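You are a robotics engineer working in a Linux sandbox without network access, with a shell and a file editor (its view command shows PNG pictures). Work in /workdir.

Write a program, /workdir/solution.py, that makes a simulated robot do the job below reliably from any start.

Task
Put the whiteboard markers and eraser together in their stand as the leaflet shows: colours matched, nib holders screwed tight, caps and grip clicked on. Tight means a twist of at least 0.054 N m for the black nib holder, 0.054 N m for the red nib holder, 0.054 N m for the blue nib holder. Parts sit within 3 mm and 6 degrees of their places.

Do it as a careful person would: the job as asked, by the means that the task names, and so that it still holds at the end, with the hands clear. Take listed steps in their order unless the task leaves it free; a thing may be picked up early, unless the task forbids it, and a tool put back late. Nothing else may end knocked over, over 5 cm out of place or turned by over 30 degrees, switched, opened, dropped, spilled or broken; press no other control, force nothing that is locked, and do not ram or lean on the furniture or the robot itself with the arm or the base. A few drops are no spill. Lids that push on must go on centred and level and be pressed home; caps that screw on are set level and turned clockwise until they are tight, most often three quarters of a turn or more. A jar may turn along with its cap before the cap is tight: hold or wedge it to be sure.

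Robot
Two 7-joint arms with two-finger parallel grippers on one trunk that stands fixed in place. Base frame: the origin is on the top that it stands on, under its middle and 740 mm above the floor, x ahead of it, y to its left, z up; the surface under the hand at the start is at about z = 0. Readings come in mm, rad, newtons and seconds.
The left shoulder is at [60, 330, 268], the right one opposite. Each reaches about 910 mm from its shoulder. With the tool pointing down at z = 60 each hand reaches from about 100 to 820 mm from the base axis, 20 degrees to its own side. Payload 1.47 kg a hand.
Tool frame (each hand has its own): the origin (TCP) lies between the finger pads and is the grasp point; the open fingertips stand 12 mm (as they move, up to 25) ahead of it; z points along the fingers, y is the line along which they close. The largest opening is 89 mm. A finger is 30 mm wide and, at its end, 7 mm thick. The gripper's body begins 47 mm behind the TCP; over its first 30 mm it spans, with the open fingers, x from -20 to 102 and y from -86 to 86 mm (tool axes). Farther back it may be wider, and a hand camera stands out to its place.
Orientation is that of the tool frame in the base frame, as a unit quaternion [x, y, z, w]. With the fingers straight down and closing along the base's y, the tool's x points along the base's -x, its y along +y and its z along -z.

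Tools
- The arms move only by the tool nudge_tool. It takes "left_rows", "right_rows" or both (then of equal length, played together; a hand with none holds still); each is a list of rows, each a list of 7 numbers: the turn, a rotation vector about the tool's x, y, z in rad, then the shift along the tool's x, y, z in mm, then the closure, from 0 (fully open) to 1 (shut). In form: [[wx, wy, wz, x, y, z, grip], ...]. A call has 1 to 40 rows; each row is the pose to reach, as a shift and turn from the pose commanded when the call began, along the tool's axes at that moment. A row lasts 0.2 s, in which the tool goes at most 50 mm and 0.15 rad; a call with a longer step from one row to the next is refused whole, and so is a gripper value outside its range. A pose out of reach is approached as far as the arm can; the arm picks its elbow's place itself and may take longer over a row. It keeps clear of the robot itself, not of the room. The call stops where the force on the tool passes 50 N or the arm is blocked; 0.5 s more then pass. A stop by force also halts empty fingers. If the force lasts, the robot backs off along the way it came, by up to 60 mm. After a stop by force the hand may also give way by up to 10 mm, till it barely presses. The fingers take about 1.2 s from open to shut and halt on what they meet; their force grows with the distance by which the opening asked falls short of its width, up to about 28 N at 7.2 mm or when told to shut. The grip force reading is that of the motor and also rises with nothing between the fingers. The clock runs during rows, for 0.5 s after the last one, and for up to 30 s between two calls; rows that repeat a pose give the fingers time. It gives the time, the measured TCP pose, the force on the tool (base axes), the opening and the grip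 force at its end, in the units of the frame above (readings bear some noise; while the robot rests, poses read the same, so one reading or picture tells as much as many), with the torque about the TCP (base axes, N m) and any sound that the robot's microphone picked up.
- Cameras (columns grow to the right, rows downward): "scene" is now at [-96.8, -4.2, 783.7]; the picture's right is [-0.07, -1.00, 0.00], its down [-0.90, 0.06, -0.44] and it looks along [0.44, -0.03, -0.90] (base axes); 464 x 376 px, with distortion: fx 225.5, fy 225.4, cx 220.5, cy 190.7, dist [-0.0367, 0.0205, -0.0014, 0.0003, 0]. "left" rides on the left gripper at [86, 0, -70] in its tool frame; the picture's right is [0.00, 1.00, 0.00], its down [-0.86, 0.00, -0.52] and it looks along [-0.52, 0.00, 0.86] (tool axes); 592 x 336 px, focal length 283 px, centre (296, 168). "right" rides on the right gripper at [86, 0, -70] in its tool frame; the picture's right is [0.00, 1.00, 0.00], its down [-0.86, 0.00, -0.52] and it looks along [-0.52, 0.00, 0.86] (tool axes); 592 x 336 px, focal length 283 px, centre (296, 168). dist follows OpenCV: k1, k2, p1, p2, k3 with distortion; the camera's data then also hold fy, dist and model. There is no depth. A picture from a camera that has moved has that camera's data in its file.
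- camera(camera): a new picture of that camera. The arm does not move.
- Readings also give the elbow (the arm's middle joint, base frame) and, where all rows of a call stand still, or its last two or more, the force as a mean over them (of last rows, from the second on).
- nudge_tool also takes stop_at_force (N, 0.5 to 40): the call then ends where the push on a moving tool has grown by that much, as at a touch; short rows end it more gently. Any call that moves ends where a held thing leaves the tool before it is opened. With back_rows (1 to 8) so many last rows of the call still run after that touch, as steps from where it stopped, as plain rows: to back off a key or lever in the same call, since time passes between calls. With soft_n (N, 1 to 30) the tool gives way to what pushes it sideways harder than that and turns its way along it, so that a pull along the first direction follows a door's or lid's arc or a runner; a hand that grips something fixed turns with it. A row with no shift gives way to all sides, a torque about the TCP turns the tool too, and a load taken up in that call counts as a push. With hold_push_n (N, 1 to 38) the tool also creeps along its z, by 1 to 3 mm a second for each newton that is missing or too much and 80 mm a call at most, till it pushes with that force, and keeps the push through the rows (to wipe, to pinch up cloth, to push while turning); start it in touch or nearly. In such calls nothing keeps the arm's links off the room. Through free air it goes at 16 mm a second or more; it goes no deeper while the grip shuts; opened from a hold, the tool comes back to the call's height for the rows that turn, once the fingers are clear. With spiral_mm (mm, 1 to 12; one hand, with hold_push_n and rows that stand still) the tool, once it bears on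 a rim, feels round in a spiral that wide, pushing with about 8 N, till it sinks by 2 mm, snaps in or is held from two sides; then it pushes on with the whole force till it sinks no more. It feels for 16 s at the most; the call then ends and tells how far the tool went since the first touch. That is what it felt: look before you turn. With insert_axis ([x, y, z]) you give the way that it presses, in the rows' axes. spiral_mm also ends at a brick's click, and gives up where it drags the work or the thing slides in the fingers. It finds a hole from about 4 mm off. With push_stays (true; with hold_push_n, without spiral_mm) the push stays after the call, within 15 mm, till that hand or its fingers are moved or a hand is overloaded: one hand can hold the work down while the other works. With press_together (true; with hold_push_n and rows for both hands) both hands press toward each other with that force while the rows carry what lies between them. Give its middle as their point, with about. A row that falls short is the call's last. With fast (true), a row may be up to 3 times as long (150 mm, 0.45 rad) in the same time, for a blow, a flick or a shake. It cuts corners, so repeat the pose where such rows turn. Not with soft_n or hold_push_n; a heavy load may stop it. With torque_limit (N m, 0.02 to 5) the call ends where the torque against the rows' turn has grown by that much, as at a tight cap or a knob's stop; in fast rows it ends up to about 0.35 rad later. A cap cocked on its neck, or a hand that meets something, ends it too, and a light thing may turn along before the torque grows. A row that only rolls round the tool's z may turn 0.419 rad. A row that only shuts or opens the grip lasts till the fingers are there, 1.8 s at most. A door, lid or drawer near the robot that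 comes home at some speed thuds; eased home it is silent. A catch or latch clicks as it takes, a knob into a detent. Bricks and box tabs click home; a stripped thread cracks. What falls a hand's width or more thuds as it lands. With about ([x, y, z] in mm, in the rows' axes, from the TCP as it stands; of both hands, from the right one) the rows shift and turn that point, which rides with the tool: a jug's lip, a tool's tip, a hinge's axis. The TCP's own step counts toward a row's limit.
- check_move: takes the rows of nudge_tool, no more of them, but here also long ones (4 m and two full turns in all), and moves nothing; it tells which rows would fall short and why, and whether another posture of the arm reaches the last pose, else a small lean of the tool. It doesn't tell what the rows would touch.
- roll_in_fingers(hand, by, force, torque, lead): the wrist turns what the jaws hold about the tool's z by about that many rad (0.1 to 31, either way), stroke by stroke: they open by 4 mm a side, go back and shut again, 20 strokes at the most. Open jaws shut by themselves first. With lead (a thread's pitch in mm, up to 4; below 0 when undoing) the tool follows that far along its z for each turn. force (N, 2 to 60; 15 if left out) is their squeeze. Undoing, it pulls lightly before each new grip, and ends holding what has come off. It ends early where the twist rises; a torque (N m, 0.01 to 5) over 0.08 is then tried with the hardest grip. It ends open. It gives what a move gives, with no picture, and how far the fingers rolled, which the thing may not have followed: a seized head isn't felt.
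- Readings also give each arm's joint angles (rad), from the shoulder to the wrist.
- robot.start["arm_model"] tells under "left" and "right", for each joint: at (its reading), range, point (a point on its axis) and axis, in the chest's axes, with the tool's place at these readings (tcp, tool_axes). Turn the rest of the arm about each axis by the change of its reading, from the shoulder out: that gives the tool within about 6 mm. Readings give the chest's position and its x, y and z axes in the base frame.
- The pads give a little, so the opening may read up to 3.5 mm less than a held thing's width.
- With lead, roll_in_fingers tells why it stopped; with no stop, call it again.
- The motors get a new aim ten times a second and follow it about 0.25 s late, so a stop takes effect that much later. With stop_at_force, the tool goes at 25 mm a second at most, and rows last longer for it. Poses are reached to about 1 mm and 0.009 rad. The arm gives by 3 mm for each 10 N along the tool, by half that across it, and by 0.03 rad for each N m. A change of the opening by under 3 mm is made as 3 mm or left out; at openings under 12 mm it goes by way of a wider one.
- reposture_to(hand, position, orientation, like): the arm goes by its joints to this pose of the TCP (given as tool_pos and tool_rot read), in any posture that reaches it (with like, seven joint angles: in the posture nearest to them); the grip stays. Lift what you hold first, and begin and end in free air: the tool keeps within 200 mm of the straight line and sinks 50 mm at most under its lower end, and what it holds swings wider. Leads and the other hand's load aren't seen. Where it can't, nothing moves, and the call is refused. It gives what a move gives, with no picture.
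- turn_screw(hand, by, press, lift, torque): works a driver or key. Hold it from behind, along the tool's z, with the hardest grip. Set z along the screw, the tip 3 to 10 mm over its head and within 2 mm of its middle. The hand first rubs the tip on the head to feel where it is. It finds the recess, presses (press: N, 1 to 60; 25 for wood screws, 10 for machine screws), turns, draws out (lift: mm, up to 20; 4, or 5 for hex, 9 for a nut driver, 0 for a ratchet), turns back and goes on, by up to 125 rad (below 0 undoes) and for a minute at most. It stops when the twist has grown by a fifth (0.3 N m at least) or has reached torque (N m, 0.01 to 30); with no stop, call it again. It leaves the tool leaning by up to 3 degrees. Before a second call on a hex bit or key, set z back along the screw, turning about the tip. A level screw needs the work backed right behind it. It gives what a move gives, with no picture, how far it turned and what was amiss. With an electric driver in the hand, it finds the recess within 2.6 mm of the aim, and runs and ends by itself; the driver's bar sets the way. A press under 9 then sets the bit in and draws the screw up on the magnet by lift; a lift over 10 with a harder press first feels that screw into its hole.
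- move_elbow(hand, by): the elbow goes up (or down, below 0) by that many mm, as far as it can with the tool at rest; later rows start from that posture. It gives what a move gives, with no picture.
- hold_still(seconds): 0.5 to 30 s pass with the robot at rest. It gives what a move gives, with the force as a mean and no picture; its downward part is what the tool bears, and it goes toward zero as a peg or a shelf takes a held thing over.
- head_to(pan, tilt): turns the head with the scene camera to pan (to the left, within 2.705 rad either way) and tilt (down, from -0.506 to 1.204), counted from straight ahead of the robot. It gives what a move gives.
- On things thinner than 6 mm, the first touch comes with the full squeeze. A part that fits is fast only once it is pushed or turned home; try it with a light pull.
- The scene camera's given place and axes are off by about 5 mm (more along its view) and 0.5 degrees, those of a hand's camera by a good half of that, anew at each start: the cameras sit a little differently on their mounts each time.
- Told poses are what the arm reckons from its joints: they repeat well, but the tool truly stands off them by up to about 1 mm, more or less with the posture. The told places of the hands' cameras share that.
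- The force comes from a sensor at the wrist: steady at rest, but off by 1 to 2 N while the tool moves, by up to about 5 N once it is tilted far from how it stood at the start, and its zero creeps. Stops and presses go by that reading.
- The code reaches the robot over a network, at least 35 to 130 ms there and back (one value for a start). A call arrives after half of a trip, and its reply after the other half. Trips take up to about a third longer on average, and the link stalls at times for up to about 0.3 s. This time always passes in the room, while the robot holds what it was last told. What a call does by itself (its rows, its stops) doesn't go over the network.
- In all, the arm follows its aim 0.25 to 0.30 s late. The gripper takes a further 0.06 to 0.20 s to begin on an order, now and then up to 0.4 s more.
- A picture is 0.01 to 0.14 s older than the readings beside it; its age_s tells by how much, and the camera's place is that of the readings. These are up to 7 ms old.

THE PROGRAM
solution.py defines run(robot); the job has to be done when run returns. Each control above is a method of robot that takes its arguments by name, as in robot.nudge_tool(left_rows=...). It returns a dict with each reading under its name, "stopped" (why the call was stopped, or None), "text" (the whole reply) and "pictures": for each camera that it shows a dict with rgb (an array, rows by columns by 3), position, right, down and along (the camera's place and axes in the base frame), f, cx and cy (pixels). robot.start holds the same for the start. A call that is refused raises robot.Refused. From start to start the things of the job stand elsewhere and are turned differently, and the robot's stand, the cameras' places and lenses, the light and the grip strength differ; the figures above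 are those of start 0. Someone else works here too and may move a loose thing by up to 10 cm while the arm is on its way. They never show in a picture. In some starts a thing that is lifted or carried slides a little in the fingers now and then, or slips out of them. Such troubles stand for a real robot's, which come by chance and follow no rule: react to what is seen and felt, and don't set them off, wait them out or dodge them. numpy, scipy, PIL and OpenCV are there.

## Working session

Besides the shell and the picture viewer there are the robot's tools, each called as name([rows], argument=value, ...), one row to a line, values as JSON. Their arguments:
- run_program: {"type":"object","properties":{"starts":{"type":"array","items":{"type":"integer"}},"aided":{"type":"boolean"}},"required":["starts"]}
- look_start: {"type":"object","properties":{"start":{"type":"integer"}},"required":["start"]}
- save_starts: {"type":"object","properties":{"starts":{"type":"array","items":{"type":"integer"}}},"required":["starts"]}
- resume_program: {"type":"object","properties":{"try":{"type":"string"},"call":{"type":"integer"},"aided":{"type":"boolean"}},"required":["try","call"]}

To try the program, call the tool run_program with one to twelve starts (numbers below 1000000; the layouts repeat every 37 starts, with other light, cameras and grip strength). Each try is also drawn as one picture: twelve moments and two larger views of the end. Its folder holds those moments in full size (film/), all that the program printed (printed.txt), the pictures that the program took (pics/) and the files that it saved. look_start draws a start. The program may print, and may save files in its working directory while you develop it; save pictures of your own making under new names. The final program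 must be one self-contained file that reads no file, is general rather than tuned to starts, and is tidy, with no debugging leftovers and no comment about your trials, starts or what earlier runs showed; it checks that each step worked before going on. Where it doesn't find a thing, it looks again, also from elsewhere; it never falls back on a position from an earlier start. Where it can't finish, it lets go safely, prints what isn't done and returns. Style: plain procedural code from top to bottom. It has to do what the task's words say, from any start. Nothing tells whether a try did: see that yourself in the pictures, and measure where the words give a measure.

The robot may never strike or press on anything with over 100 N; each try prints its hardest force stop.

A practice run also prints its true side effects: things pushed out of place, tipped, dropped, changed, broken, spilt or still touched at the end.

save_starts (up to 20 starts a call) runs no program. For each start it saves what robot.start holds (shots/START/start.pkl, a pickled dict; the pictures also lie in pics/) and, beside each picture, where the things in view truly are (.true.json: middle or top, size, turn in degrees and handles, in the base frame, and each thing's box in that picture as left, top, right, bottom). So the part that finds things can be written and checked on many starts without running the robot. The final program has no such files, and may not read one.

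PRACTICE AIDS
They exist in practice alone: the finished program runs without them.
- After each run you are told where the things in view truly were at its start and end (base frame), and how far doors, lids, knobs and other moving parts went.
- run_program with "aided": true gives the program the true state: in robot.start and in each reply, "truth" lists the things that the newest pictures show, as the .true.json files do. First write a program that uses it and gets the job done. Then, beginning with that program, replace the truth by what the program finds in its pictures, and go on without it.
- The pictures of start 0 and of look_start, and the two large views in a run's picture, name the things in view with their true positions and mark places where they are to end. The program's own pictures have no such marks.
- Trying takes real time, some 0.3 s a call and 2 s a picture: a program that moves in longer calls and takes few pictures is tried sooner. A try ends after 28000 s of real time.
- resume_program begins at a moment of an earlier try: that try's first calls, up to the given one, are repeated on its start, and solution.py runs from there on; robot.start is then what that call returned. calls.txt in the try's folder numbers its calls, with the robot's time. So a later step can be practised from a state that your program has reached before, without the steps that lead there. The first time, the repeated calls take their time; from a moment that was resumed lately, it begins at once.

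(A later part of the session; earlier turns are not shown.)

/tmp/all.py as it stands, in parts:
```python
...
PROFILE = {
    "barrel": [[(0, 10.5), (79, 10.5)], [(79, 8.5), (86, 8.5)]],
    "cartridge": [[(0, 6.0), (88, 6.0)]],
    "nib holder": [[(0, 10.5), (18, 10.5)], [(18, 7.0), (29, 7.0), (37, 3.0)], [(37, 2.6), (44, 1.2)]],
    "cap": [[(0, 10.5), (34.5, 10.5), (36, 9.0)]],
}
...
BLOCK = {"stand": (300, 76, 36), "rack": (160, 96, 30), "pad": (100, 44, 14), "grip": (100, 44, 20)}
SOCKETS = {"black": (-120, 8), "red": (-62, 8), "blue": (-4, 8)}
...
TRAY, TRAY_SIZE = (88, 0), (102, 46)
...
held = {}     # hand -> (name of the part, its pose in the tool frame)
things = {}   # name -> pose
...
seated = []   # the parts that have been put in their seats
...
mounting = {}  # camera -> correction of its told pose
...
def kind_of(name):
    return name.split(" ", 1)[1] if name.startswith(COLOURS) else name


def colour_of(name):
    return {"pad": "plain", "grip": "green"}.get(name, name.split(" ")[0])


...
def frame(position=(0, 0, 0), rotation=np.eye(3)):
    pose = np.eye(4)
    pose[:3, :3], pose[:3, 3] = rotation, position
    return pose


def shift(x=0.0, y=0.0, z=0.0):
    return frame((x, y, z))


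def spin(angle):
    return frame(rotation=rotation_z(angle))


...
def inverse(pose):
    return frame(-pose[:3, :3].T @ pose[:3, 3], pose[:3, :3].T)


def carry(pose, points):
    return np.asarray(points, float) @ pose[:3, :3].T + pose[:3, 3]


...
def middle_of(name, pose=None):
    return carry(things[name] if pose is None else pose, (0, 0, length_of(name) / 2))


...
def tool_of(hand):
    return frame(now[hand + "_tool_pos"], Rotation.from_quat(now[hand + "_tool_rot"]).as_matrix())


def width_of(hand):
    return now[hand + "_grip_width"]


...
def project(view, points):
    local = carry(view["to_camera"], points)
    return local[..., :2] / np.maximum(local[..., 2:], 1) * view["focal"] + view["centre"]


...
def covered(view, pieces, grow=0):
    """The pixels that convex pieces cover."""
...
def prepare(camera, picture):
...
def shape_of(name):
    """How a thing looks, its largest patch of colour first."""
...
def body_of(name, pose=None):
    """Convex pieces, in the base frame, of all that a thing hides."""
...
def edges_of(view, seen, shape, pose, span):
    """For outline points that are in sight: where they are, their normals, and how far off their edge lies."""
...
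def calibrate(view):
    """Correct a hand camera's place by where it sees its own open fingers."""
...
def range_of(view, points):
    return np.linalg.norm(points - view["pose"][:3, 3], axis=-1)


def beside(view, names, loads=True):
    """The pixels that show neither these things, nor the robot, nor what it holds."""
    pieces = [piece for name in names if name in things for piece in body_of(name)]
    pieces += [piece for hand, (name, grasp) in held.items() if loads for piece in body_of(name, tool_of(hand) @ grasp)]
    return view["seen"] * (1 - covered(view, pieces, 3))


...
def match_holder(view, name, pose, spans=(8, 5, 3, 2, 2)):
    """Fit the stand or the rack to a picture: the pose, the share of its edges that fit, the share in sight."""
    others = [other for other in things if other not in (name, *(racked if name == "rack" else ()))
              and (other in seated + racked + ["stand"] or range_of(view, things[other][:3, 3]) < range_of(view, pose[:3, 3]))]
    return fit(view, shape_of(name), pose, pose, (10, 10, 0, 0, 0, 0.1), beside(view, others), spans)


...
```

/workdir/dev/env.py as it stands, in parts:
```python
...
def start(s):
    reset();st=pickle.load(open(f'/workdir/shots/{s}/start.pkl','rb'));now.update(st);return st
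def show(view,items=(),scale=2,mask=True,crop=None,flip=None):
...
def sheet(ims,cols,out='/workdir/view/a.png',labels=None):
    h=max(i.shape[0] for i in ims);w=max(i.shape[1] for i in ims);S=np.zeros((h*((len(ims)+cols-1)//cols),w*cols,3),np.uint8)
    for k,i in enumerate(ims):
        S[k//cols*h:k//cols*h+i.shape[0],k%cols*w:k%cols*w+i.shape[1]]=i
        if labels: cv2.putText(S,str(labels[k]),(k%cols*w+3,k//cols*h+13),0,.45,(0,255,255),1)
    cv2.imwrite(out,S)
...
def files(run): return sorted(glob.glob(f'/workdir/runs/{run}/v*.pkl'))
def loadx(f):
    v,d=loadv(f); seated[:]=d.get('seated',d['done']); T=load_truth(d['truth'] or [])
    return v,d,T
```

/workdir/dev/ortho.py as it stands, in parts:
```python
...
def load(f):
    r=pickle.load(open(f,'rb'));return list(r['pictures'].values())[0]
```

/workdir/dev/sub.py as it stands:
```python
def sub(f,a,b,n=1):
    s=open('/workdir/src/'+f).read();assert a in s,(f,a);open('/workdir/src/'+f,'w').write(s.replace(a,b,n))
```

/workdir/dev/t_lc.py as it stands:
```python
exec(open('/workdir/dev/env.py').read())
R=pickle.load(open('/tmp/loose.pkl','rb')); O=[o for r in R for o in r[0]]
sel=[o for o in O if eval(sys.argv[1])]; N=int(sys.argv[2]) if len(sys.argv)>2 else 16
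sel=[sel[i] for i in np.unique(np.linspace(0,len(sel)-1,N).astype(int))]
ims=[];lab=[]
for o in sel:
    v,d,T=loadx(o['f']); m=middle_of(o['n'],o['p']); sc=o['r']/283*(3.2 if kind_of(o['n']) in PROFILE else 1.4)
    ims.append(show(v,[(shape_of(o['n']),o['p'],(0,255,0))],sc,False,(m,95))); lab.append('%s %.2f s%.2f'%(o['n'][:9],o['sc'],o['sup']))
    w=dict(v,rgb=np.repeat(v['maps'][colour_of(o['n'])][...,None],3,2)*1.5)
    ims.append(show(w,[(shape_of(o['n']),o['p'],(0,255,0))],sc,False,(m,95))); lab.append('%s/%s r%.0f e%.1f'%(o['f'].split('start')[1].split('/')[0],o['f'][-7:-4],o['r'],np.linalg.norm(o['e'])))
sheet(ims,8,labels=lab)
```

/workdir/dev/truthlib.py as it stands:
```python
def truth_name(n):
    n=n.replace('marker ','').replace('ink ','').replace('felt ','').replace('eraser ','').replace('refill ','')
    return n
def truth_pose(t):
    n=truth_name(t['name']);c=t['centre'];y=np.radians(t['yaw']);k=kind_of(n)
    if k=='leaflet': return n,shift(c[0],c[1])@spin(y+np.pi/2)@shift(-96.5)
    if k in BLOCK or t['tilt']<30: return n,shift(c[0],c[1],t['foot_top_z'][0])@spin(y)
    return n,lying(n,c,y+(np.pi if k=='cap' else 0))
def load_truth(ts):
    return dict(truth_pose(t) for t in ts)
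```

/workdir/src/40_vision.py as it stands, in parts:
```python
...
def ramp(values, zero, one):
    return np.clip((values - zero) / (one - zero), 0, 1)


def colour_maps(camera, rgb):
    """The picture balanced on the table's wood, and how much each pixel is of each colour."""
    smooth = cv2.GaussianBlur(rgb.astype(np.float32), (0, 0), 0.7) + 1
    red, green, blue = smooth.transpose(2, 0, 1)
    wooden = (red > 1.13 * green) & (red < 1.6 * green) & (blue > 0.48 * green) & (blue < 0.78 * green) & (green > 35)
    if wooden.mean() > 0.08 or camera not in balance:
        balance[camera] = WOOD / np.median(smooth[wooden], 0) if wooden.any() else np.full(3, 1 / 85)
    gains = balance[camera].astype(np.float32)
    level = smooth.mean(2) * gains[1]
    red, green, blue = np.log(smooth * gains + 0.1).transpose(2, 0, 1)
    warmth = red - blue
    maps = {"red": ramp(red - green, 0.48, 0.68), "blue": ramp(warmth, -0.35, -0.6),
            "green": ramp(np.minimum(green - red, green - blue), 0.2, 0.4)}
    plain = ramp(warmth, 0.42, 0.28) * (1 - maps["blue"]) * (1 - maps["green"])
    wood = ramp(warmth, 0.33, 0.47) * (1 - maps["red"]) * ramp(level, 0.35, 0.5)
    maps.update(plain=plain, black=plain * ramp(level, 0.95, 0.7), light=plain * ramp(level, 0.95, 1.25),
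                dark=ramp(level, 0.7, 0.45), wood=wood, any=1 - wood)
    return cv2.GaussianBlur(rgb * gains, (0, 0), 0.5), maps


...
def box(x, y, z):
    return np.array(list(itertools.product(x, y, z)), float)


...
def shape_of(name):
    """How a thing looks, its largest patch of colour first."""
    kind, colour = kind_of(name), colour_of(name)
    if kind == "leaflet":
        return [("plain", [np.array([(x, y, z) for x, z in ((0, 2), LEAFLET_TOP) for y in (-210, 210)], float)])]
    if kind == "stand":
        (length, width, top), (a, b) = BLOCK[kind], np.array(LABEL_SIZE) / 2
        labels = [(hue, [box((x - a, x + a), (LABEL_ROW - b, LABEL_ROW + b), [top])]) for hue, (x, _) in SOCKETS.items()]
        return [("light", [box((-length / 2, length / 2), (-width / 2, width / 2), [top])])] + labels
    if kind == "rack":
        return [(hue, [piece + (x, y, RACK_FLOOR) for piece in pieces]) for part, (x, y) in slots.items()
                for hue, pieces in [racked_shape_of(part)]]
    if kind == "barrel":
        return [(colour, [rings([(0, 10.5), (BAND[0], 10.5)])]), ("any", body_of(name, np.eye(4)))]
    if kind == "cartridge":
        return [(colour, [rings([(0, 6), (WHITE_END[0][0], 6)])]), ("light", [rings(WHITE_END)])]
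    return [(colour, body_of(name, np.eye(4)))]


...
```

View /workdir/view/a.png

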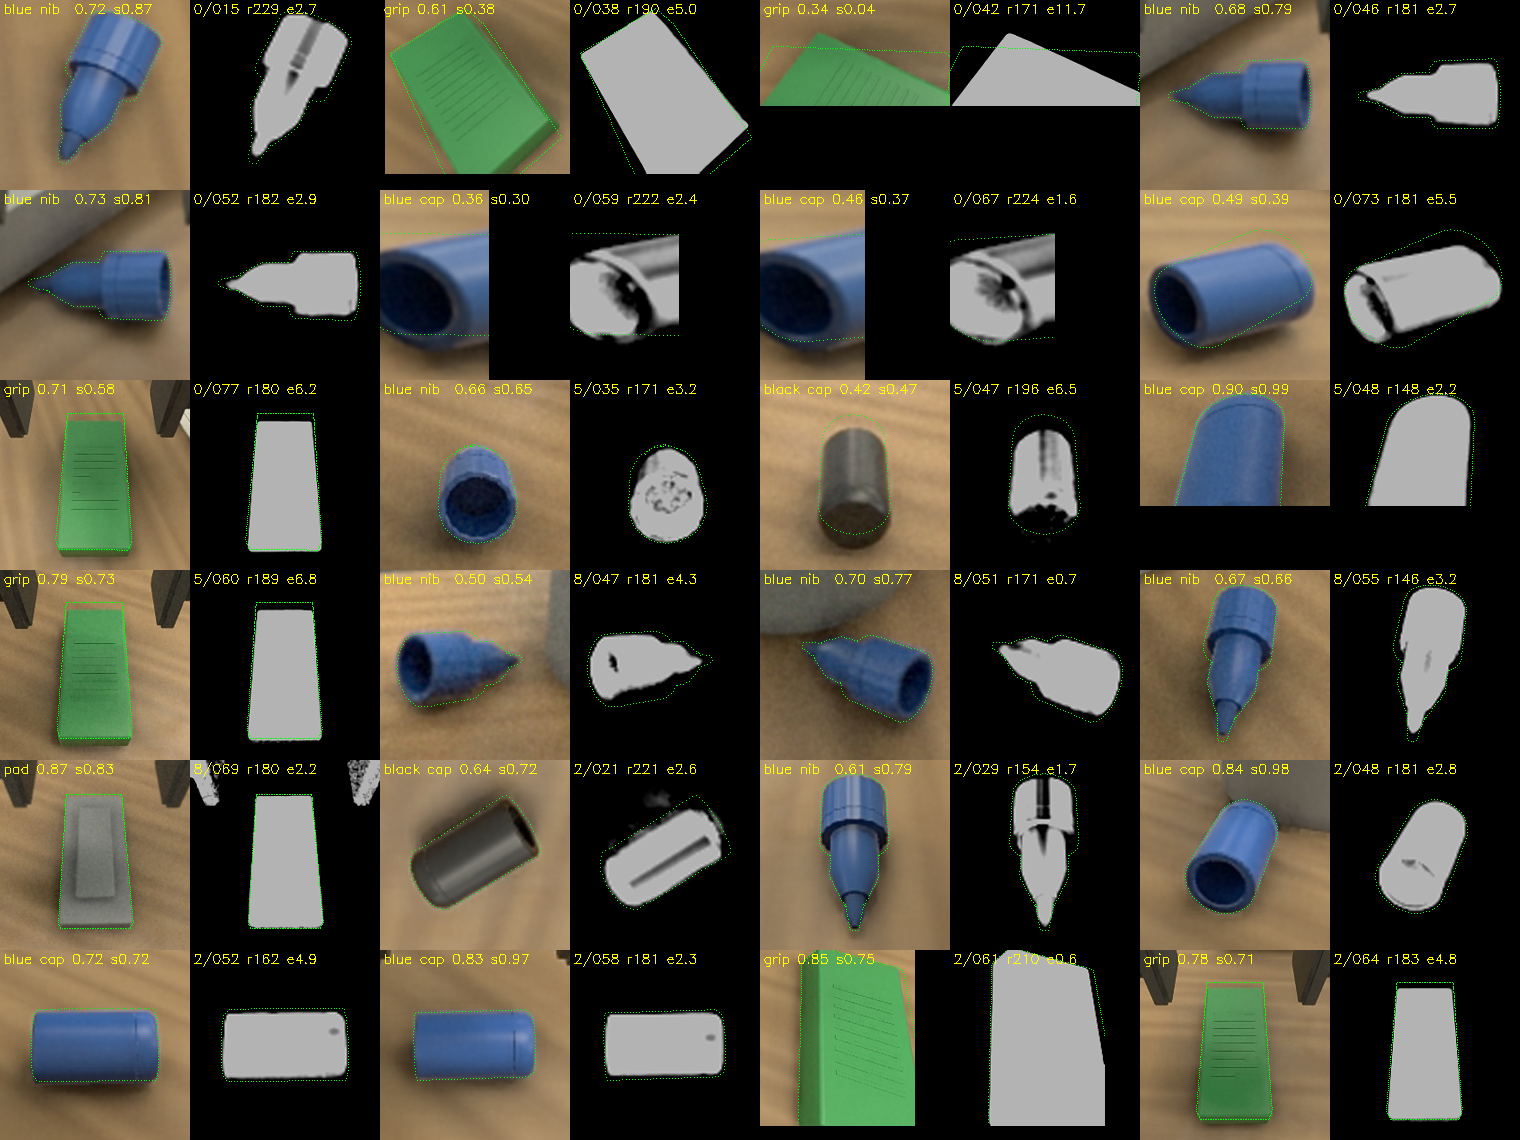

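```bash
cd /workdir; sed -i "s/v\['maps'\]\[colour_of(o\['n'\])\]/v['maps'][sys.argv[3] if len(sys.argv)>3 else colour_of(o['n'])]/" dev/t_lc.py; python3 dev/t_lc.py "np.linalg.norm(o['e'])<12 and ('black' in o['n'] and (o['r']<300 or hash(o['f'])%6==0) or o['n'] in ('grip','blue nib holder') and o['r']<185)" 28 any
```

```text
(no output)
```

View /workdir/view/a.png

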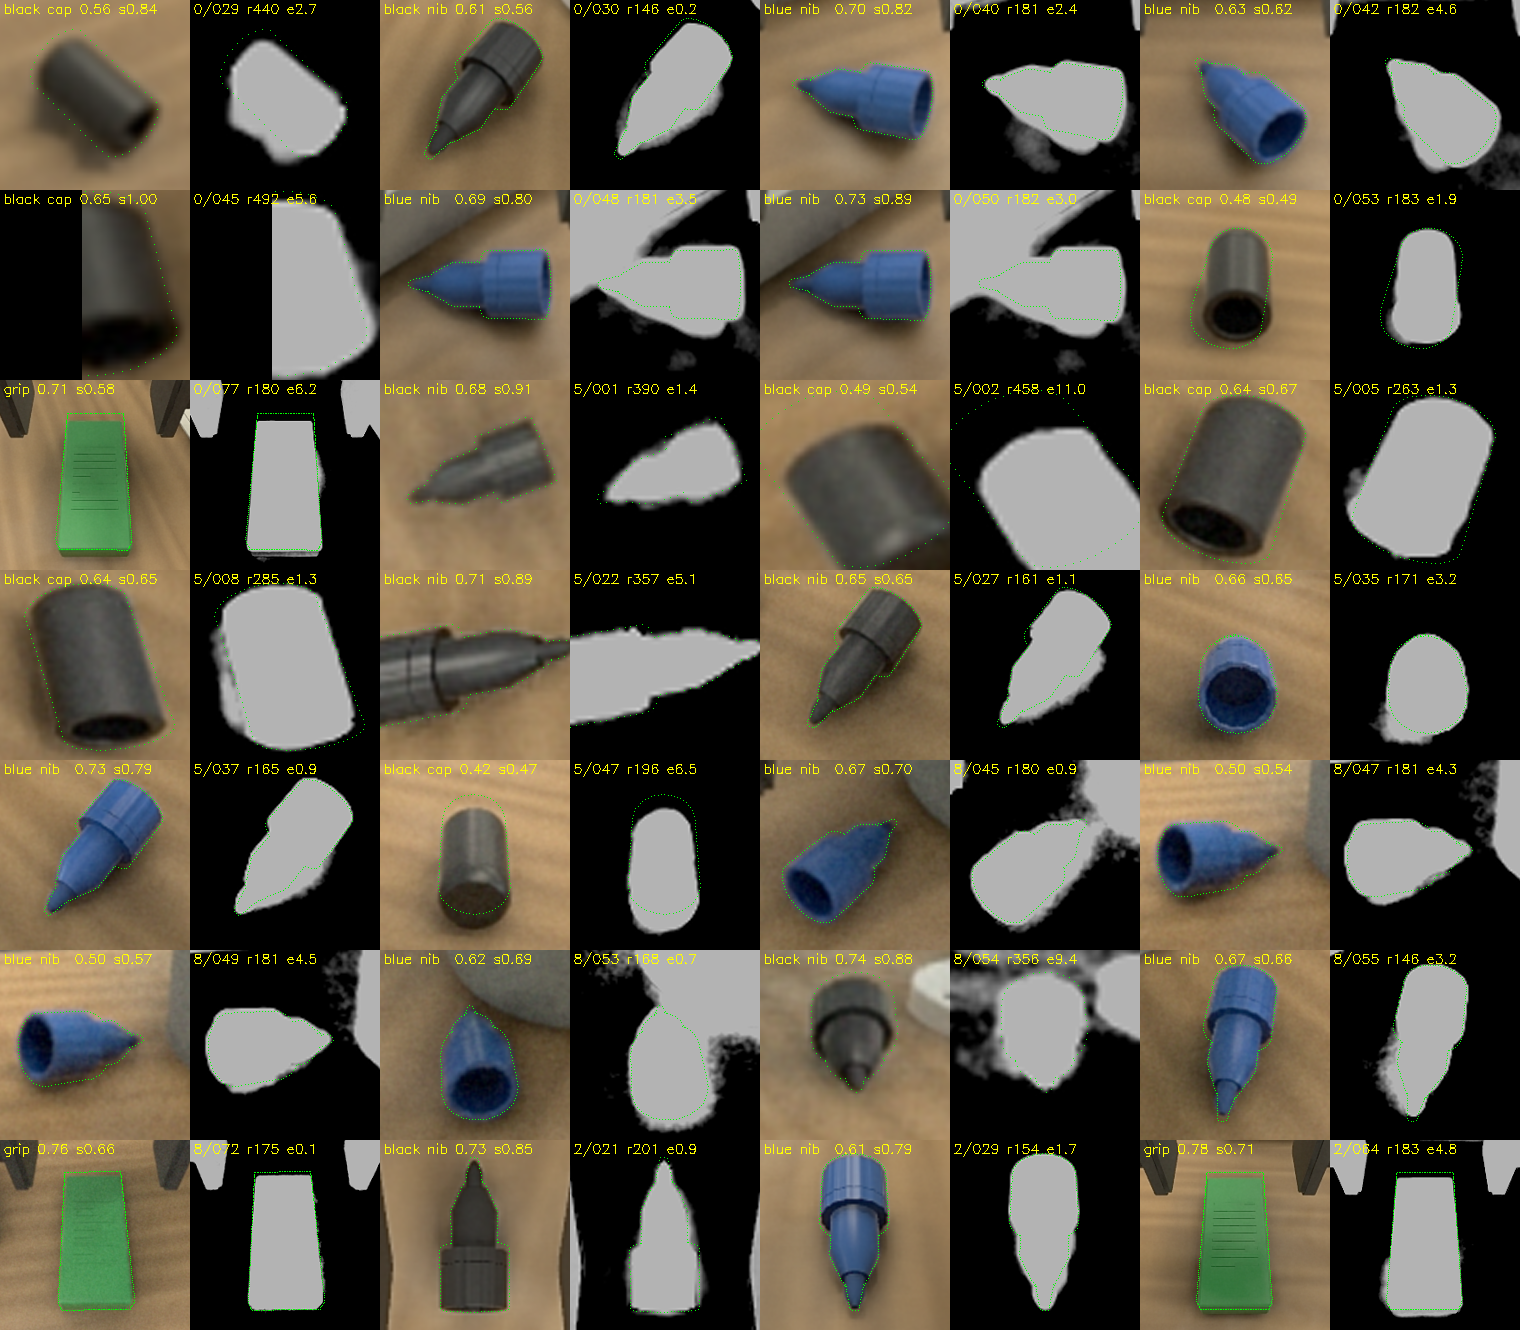

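```bash
cd /workdir; cat > /tmp/t.py <<'EOF'
exec(open('/workdir/dev/env.py').read())
S={}
def add(k,v,m):
    px=v['rgb'][m>0.5]
    if len(px)>15:
        l=np.log(np.maximum(px,0)+.05); S.setdefault(k,[]).append(np.percentile(np.c_[l[:,0]-l[:,2],l[:,0]-l[:,1],px.mean(1)],[10,50,90],axis=0))
for f in [f for r in('019_start0','019_start5','019_start8','018_start2') for f in files(r)[::2]]:
    v,d,T=loadx(f); seen=beside(v,['leaflet'])
    for n,p in T.items():
        if n in('leaflet',) or range_of(v,p[:3,3])>330 or p[2,3]>16 or n in racked or kind_of(n) in('barrel','cartridge'): continue
        m=covered(v,body_of(n,p)); k=int(2.5*283/range_of(v,p[:3,3]))*2+1
        o=1-covered(v,[x for q in T if q!=n for x in body_of(q,T[q])],5)
        add(colour_of(n),v,cv2.erode(m,np.ones((k,k)))*seen*o)
        add('by '+colour_of(n),v,(cv2.dilate(m,np.ones((k+6,k+6)))-cv2.dilate(m,np.ones((k,k))))*seen*o)
for k in sorted(S):
    a=np.array(S[k]); print('%-9s %3d'%(k,len(a)),*[f'{n}: lo{np.percentile(a[:,0,i],[5,50])} med{np.percentile(a[:,1,i],[5,50,95])} hi{np.percentile(a[:,2,i],[50,95])}' for i,n in enumerate(('warm','rg','lev'))])
ims=[]
for r,i in(('019_start0',38),('019_start0',77),('018_start2',61),('019_start8',72),('019_start8',69),('019_start8',73),('019_start8',70),('019_start0',78)):
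    v,d,T=loadx(f'/workdir/runs/{r}/v{i:03d}.pkl'); n='pad' if i in(69,70) else 'grip'
    if n in T: ims.append(show(v,[(shape_of(n),T[n],(0,0,255))] if T[n][2,3]<3 else [],2,False,(middle_of(n,T[n]),190)))
sheet(ims,4)
EOF
python3 /tmp/t.py
```

```text
black      16 warm: lo[0.02 0.07] med[0.1  0.14 0.42] hi[0.49 0.74] rg: lo[-0.03 -0.  ] med[0.02 0.04 0.16] hi[0.21 0.3 ] lev: lo[0.03 0.18] med[0.29 0.43 0.6 ] hi[0.66 0.98]
blue       40 warm: lo[-1.63 -1.12] med[-1.04 -0.77  0.68] hi[0.58 0.74] rg: lo[-0.78 -0.54] med[-0.46 -0.3   0.25] hi[0.23 0.28] lev: lo[0.04 0.28] med[0.25 0.64 0.84] hi[0.91 1.1 ]
by black   16 warm: lo[0.31 0.63] med[0.54 0.68 0.72] hi[0.72 0.76] rg: lo[0.11 0.23] med[0.21 0.25 0.27] hi[0.27 0.3 ] lev: lo[0.39 0.6 ] med[0.77 0.9  1.12] hi[1.07 1.31]
by blue    44 warm: lo[-1.25  0.48] med[0.18 0.63 0.72] hi[0.71 0.78] rg: lo[-0.53  0.18] med[0.11 0.24 0.27] hi[0.27 0.29] lev: lo[0.17 0.54] med[0.59 0.84 1.07] hi[0.97 1.23]
by green    9 warm: lo[0.52 0.62] med[0.65 0.7  0.74] hi[0.76 0.79] rg: lo[-0.04  0.21] med[0.2  0.25 0.27] hi[0.28 0.29] lev: lo[0.48 0.58] med[0.65 0.78 0.95] hi[0.98 1.13]
by plain   14 warm: lo[0.49 0.59] med[0.55 0.67 0.72] hi[0.72 0.76] rg: lo[0.19 0.23] med[0.22 0.25 0.27] hi[0.27 0.29] lev: lo[0.52 0.72] med[0.73 0.86 0.98] hi[0.98 1.18]
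by rack    25 warm: lo[0.49 0.55] med[0.59 0.63 0.77] hi[0.72 0.91] rg: lo[0.19 0.21] med[0.23 0.24 0.28] hi[0.27 0.32] lev: lo[0.48 0.58] med[0.67 0.82 0.88] hi[0.97 1.03]
by red     24 warm: lo[0.53 0.67] med[0.6  0.71 0.79] hi[0.76 1.55] rg: lo[0.21 0.25] med[0.23 0.27 0.29] hi[0.33 1.25] lev: lo[0.28 0.39] med[0.71 0.78 1.  ] hi[1.05 1.14]
by stand   66 warm: lo[0.32 0.49] med[0.53 0.6  0.7 ] hi[0.68 0.76] rg: lo[0.11 0.19] med[0.2  0.23 0.26] hi[0.26 0.28] lev: lo[0.4  0.61] med[0.61 0.79 0.96] hi[0.98 1.36]
green       9 warm: lo[-0.19 -0.1 ] med[-0.15 -0.08  0.05] hi[0.18 0.47] rg: lo[-0.91 -0.84] med[-0.86 -0.77 -0.66] hi[-0.65 -0.35] lev: lo[0.25 0.47] med[0.52 0.73 0.85] hi[0.85 0.92]
plain      14 warm: lo[-0.01  0.05] med[0.01 0.06 0.09] hi[0.1  0.21] rg: lo[-0.04 -0.02] med[-0.02 -0.01  0.01] hi[0.01 0.07] lev: lo[0.46 0.64] med[0.91 1.09 1.2 ] hi[1.18 1.38]
rack       25 warm: lo[0.54 0.58] med[0.6  0.64 0.69] hi[0.79 0.92] rg: lo[0.18 0.19] med[0.2  0.21 0.22] hi[0.27 0.32] lev: lo[0.4  0.66] med[0.91 1.16 1.34] hi[1.33 1.48]
red        24 warm: lo[0.76 0.9 ] med[1.23 1.31 1.49] hi[1.85 2.09] rg: lo[0.29 0.74] med[0.97 1.11 1.26] hi[1.32 1.75] lev: lo[0.1  0.22] med[0.44 0.61 0.73] hi[0.94 1.07]
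stand      66 warm: lo[-0.01  0.04] med[0.02 0.06 0.13] hi[0.11 0.38] rg: lo[-0.06 -0.02] med[-0.02 -0.01  0.01] hi[0.02 0.15] lev: lo[0.52 0.88] med[1.08 1.38 1.6 ] hi[1.57 1.83]
```

View /workdir/view/a.png

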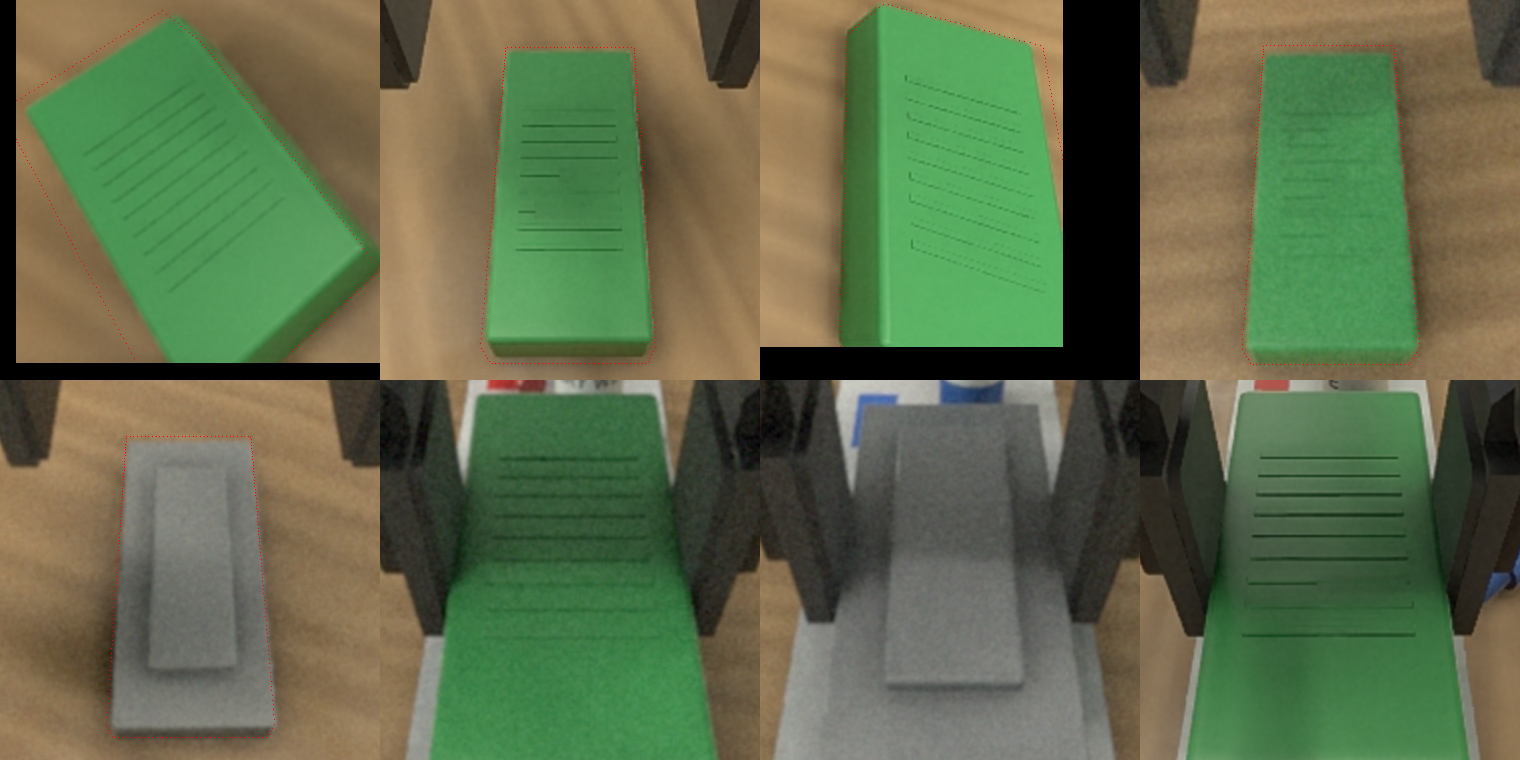

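```bash
cd /workdir; cat > /tmp/e.py <<'EOF'
exec(open('/workdir/dev/sub.py').read())
s=open('/workdir/src/40_vision.py').read()
a=s.index('    red, green, blue = np.log(smooth * gains + 0.1)');b=s.index('    return cv2.GaussianBlur(rgb * gains')
s=s[:a]+'''    red, green, blue = np.log(smooth * gains + 0.06).transpose(2, 0, 1)
    warmth = red - blue
    maps = {"red": ramp(red - green, 0.45, 0.65), "blue": ramp(warmth, -0.1, -0.3) * ramp(blue - green, 0, 0.1),
            "green": ramp(np.minimum(green - red, green - blue), 0.08, 0.22)}
    dull = (1 - maps["red"]) * (1 - maps["blue"]) * (1 - maps["green"])
    plain = dull * ramp(warmth, 0.43, 0.29)
    wood = dull * ramp(warmth, 0.33, 0.47) * ramp(level, 0.3, 0.45)
    maps.update(plain=plain, black=np.maximum(plain * ramp(level, 1.0, 0.75), dull * ramp(level, 0.5, 0.36)),
                light=plain * ramp(level, 0.95, 1.25), dark=ramp(level, 0.7, 0.45), wood=wood, any=1 - wood)
'''+s[b:]
open('/workdir/src/40_vision.py','w').write(s)
sub('40_vision.py','''    return [(colour, body_of(name, np.eye(4)))]
''','''    if kind == "grip":
        length, width, top = BLOCK[kind]
        return [(colour, [np.vstack([box((cut - length / 2, length / 2 - cut), (cut - width / 2, width / 2 - cut), heights)
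                                     for cut, heights in ((0.3, (2, top - 2)), (2, (0.5, top)))])])]
    return [(colour, body_of(name, np.eye(4)))]
''')
EOF
python3 /tmp/e.py;  python3 dev/t_loose.py 019_start0 019_start5 019_start8 018_start2 | head -40; python3 dev/t_lc.py "np.linalg.norm(o['e'])<12 and o['sc']<.68" 32
```

```text
285 pics; time mean 0.49 max 1.63
black cap         true  58 sc [0.64 0.65 0.74 0.77] false  76 [0.54 0.66 0.77] near 11 err [2.7  4.5  4.64]
black nib holder  true  39 sc [0.62 0.63 0.68 0.72] false 102 [0.55 0.62 0.8 ] near 3 err [1.73 1.8  1.81]
blue cap          true 101 sc [0.52 0.66 0.75 0.81] false 105 [0.54 0.71 0.78] near 23 err [2.34 3.67 6.3 ]
blue nib holder   true  68 sc [0.59 0.59 0.7  0.75] false 123 [0.57 0.67 0.8 ] near 20 err [2.41 3.75 4.95]
grip              true  96 sc [0.55 0.79 0.89 0.91] false   7 [0.46 0.72 0.79] near 10 err [2.21 4.19 6.31]
pad               true  96 sc [0.46 0.67 0.79 0.86] false  62 [0.42 0.65 0.88] near 7 err [1.84 2.17 2.24]
red cap           true  79 sc [0.73 0.79 0.82 0.85] false  44 [0.59 0.67 0.82] near 24 err [2.23 3.64 5.59]
red cartridge     true   1 sc [0.49 0.49 0.49 0.49] false   1 [0.32 0.32 0.32] near 0 err [0. 0. 0.]
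red nib holder    true  46 sc [0.52 0.67 0.74 0.79] false  31 [0.62 0.67 0.74] near 6 err [1.74 2.12 2.32]
missed 8
019_start5/v021.pkl red cartridge r258 vis 1.00
019_start5/v053.pkl pad r395 vis 1.00
019_start8/v031.pkl black cap r412 vis 1.00
019_start8/v047.pkl blue nib holder r163 vis 1.00
019_start8/v048.pkl blue nib holder r427 vis 1.00
019_start8/v049.pkl blue nib holder r163 vis 1.00
019_start8/v050.pkl blue nib holder r442 vis 1.00
019_start8/v059.pkl grip r471 vis 0.88
```

View /workdir/view/a.png

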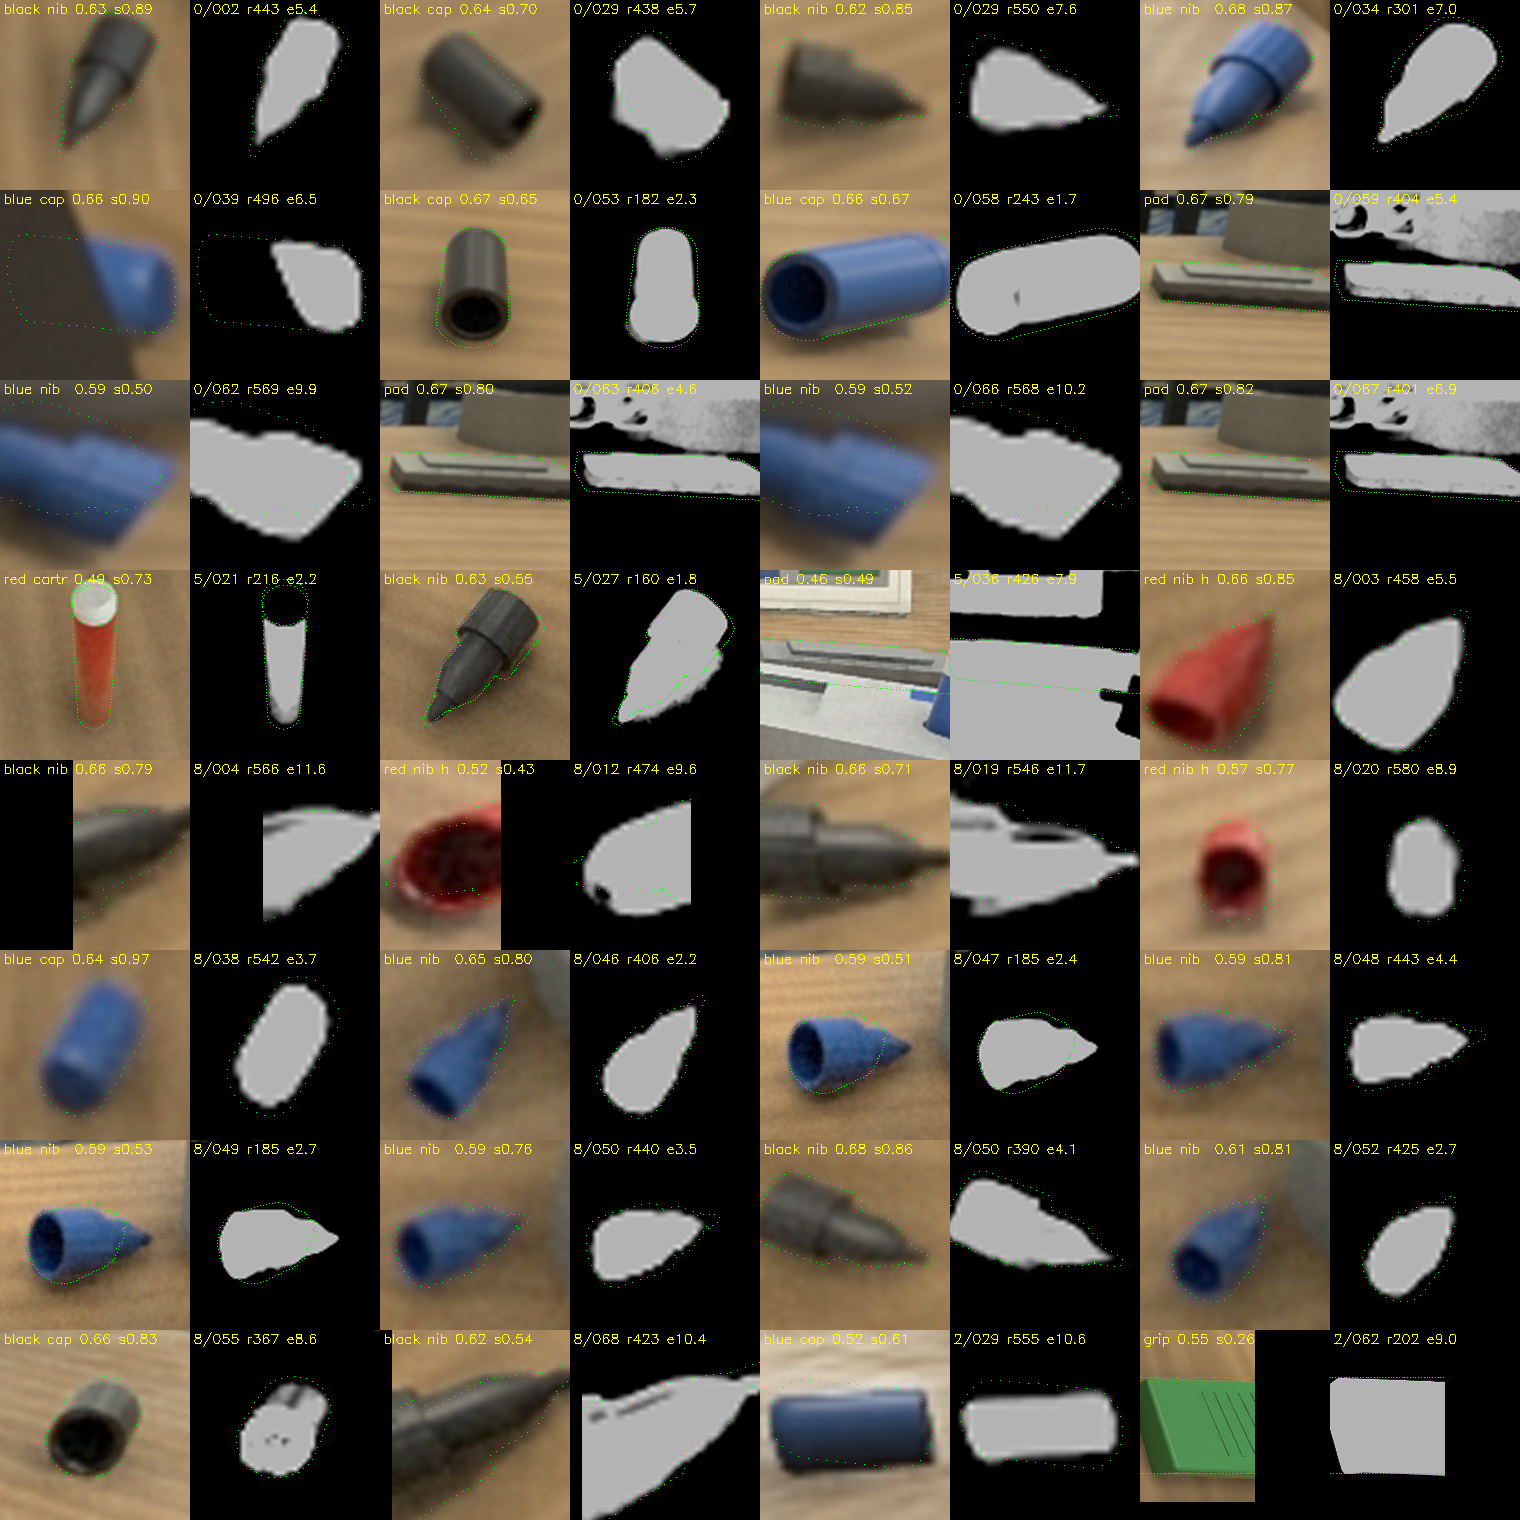

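```bash
cd /workdir; cat > dev/t_ba.py <<'EOF'
exec(open('/workdir/dev/env.py').read())
from scipy.optimize import least_squares
# bundle: per run, mounting of both cameras from stand edges; stand pose free per truth-constant stretch
for run in sys.argv[1:]:
    obs=[];keys={}
    for f in files(run):
        v,d,T=loadx(f)
        if 'stand' not in T or v['camera']=='scene': continue
        seated[:]=[n for n in T if n not in('stand','leaflet') and T[n][2,3]>7 and n not in racked]; things.clear(); things.update(T)
        p,sup,sight=match_holder(v,'stand',T['stand'])
        if sup<.75 or sight<.25: continue
        seen=beside(v,seated+racked); e,_=edges_of(v,seen,shape_of('stand'),p,2); e=e[np.isfinite(e[:,5])]
        key=tuple(T['stand'][:2].round(3).ravel()); keys.setdefault(key,T['stand'])
        px=project(v,e[:,:3])+e[:,3:5]*e[:,5:6]
        obs.append(dict(v={k:v[k] for k in('pose','focal','centre','camera')},k=list(keys).index(key),loc=carry(inverse(p),e[:,:3]),n=e[:,3:5],px=px,p=p,f=f,held=[h[0] for h in held.values()],m=dict(mounting),sight=sight))
    P=list(keys.values())
    def M(x): return frame(x[:3],Rotation.from_rotvec(x[3:6]/300).as_matrix())
    def pose(x,k): y=x[12+3*k:15+3*k]; return P[k]@shift(y[0],y[1])@spin(y[2]/100)
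    def res(x):
        r=[x[:12]/3,x[12:]/.5]
        for o in obs:
            c=o['v']['pose']@M(x[:6] if o['v']['camera']=='left' else x[6:12]); w=dict(o['v'],to_camera=inverse(c))
            r.append(((project(w,carry(pose(x,o['k']),o['loc']))-o['px'])*o['n']).sum(1)*.3)
        return np.concatenate(r)
    x0=np.zeros(12+3*len(P)); s=least_squares(res,x0,loss='soft_l1',f_scale=.3); x=s.x
    print(run,len(obs),'stretches',len(P),'rms %.2f -> %.2f'%(res(x0).std()/.3,res(x).std()/.3))
    for h,y in(('left',x[:6]),('right',x[6:12])):
        m=obs[0]['m'].get(h,np.eye(4)); print('  ',h,sum(o['v']['camera']==h for o in obs),'finger cal',m[:3,3],np.degrees(Rotation.from_matrix(m[:3,:3]).as_rotvec()),'rest',y[:3],np.degrees(y[3:]/300),'at 120',carry(M(y),(0,0,120))-(0,0,120),'at 200',carry(M(y),(0,0,200))-(0,0,200))
    for o in obs:
        if o['held']:
            n=o['held'][0]; u=(*(SOCKETS[colour_of(n)] if kind_of(n) in PROFILE else TRAY),0)
            print('     %s %s %s %.1f'%(o['f'][-7:-4],o['v']['camera'][0],n[:10],o['sight']),(carry(o['p'],u)-carry(pose(x,o['k']),u))[:2].round(1),end=';')
    print()
EOF
python3 dev/t_ba.py 019_start0 019_start5 019_start8 018_start2
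```

```text
019_start0 46 stretches 2 rms 1.82 -> 0.68
   left 18 finger cal [-2.19  0.98  3.38] [-0.   -0.02  0.14] rest [ 0.44  0.71 -2.13] [ 0.17 -0.    0.14] at 120 [ 0.44  0.35 -2.13] at 200 [ 0.44  0.1  -2.13]
   right 28 finger cal [-1.43  1.07  5.72] [ 0.   -0.08 -0.22] rest [ 2.07 -1.3  -2.47] [-0.3  -0.28 -0.09] at 120 [ 1.48 -0.67 -2.47] at 200 [ 1.09 -0.25 -2.47]
     007 r black barr 0.5 [-0.5 -0.9];     008 r black barr 0.5 [-0.3 -0.7];     009 r black barr 0.5 [-0.2 -0.8];     012 r red barrel 0.6 [-1.3 -0.9];     015 l blue barre 0.4 [0.9 0.1];     018 l black cart 0.5 [0.4 1.2];     021 l red cartri 0.5 [0.2 1.3];     024 l blue cartr 0.5 [0.2 0.9];     055 l black cap 0.4 [0.9 3.5];
019_start5 36 stretches 1 rms 1.34 -> 0.57
   left 21 finger cal [ 1.86  4.12 -1.82] [-0.06  0.04 -0.03] rest [ 1.03 -0.8  -1.39] [-0.23 -0.01 -0.1 ] at 120 [ 1.   -0.32 -1.39] at 200 [ 0.98  0.01 -1.39]
   right 15 finger cal [-1.72  0.4  -5.78] [-0.03 -0.02  0.08] rest [ 0.25  1.94 -3.01] [0.4  0.28 0.14] at 120 [ 0.83  1.09 -3.01] at 200 [ 1.21  0.53 -3.02]
     005 l black barr 0.4 [ 1.  -0.2];     008 l red barrel 0.6 [ 0.9 -0.2];     009 l red barrel 0.6 [ 1.1 -0.1];     012 l blue barre 0.5 [ 0.9 -0. ];     015 l black cart 0.7 [0.5 0. ];     018 l red cartri 0.8 [0.9 0.1];     019 l red cartri 0.8 [1.1 0.2];     020 l red cartri 0.8 [0.8 0.2];     022 r red cartri 0.7 [-3.1 -0.3];     025 l blue cartr 0.9 [0.1 0.6];     038 r blue nib h 0.3 [-0.3  1.3];     054 r red cap 0.3 [-0.4  0.6];     061 r grip 0.3 [-1.7 -0.7];
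019_start8 28 stretches 3 rms 1.95 -> 0.43
   left 2 finger cal [ 2.04 -0.09  4.58] [ 0.01  0.03 -0.06] rest [ 0.75  0.91 -1.28] [-0.12 -0.04  0.09] at 120 [ 0.66  1.16 -1.28] at 200 [ 0.6   1.33 -1.28]
   right 26 finger cal [-0.26  0.94  3.37] [-0.01 -0.   -0.01] rest [-0.47 -0.33 -1.74] [-0.41  0.26  0.1 ] at 120 [ 0.08  0.53 -1.75] at 200 [ 0.45  1.1  -1.75]
     008 r black barr 0.7 [0.1 0.6];     011 r red barrel 0.8 [0.8 0.4];     017 r black cart 0.7 [ 1.4 -0.2];     018 r black cart 0.7 [ 1.2 -0.2];     019 r black cart 0.7 [1.2 0. ];     022 r red cartri 0.7 [1.  0.3];     023 r red cartri 0.7 [1.5 0.4];     024 r red cartri 0.7 [1.3 0.5];     025 r red cartri 0.7 [1.1 0.1];     028 r blue cartr 0.8 [ 1.3 -0.3];
018_start2 36 stretches 4 rms 1.38 -> 0.34
   left 13 finger cal [-0.33  0.62 -0.82] [-0.02  0.01  0.06] rest [-0.64 -0.63 -2.6 ] [0.22 0.08 0.28] at 120 [-0.47 -1.1  -2.6 ] at 200 [-0.36 -1.41 -2.6 ]
   right 23 finger cal [ 1.6   5.07 -1.26] [-0.07  0.04  0.1 ] rest [-0.62 -0.69 -2.82] [ 0.05  0.09 -0.01] at 120 [-0.44 -0.8  -2.82] at 200 [-0.32 -0.88 -2.83]
     004 r black barr 0.4 [-0.8 -1.1];     007 r red barrel 0.5 [-0.6 -2.3];     010 l blue barre 0.6 [0.4 1.8];     013 r black cart 0.9 [-0.9 -1.5];     016 l red cartri 0.7 [0.1 2.2];     019 l blue cartr 0.6 [-0.5  1.8];     035 r black cap 0.3 [ 0.2 -0.5];
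```

```bash
cd /workdir; cat > /tmp/t.py <<'EOF'
exec(open('/workdir/dev/env.py').read())
BA={(0,'left'):([0.44,0.71,-2.13],[0.17,0,0.14]),(0,'right'):([2.07,-1.3,-2.47],[-.3,-.28,-.09]),(5,'left'):([1.03,-.8,-1.39],[-.23,-.01,-.1]),(5,'right'):([.25,1.94,-3.01],[.4,.28,.14]),
(8,'left'):([.75,.91,-1.28],[-.12,-.04,.09]),(8,'right'):([-.47,-.33,-1.74],[-.41,.26,.1]),(2,'left'):([-.64,-.63,-2.6],[.22,.08,.28]),(2,'right'):([-.62,-.69,-2.82],[.05,.09,-.01])}
ims=[];note=lambda *a:0
true={}
for (s,h),(t,r) in BA.items():
    run={0:'019_start0',5:'019_start5',8:'019_start8',2:'018_start2'}[s]
    d=pickle.load(open(files(run)[3],'rb')); true[s,h]=d['mounting'][h]@frame(t,Rotation.from_rotvec(np.radians(r)).as_matrix())
    st=start(s); mounting[h]=true[s,h]; v=prepare(h,st['pictures'][h]); tool=tool_of(h); sh=[('black',finger_pads(width_of(h)))]
    if s in(0,2,5):
      for side in(1,-1): ims.append(show(v,[(sh,tool,(0,255,0))],4,False,(carry(tool,(5,side*46,4)),130)))
sheet(ims,6)
fp=finger_pads
for dw,dt in[(0,0),(1,0),(1.7,0),(1.7,.5),(1.7,-.5),(0,-1),(1,-1)]:
    finger_pads=lambda w:[p+(0,np.sign(p[0,1])*dw/2,dt) for p in fp(w)]
    E=[]
    for (s,h) in BA:
        st=start(s); calibrate(prepare(h,st['pictures'][h])); M=inverse(mounting[h])@true[s,h]; E.append(carry(M,(0,-10,160))-(0,-10,160))
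    print(dw,dt,np.mean(E,0),np.std(E,0))
EOF
python3 /tmp/t.py
```

```text
0 0 [ 0.49  0.05 -2.18] [0.58 0.82 0.64]
1 0 [ 0.5   0.22 -1.03] [0.58 0.82 0.62]
1.7 0 [ 0.49  0.29 -0.26] [0.58 0.86 0.62]
1.7 0.5 [ 0.49  0.55 -0.68] [0.59 0.85 0.62]
1.7 -0.5 [0.49 0.03 0.15] [0.57 0.87 0.63]
0 -1 [ 0.5  -0.47 -1.34] [0.58 0.83 0.64]
1 -1 [ 0.49 -0.31 -0.19] [0.57 0.84 0.64]
```

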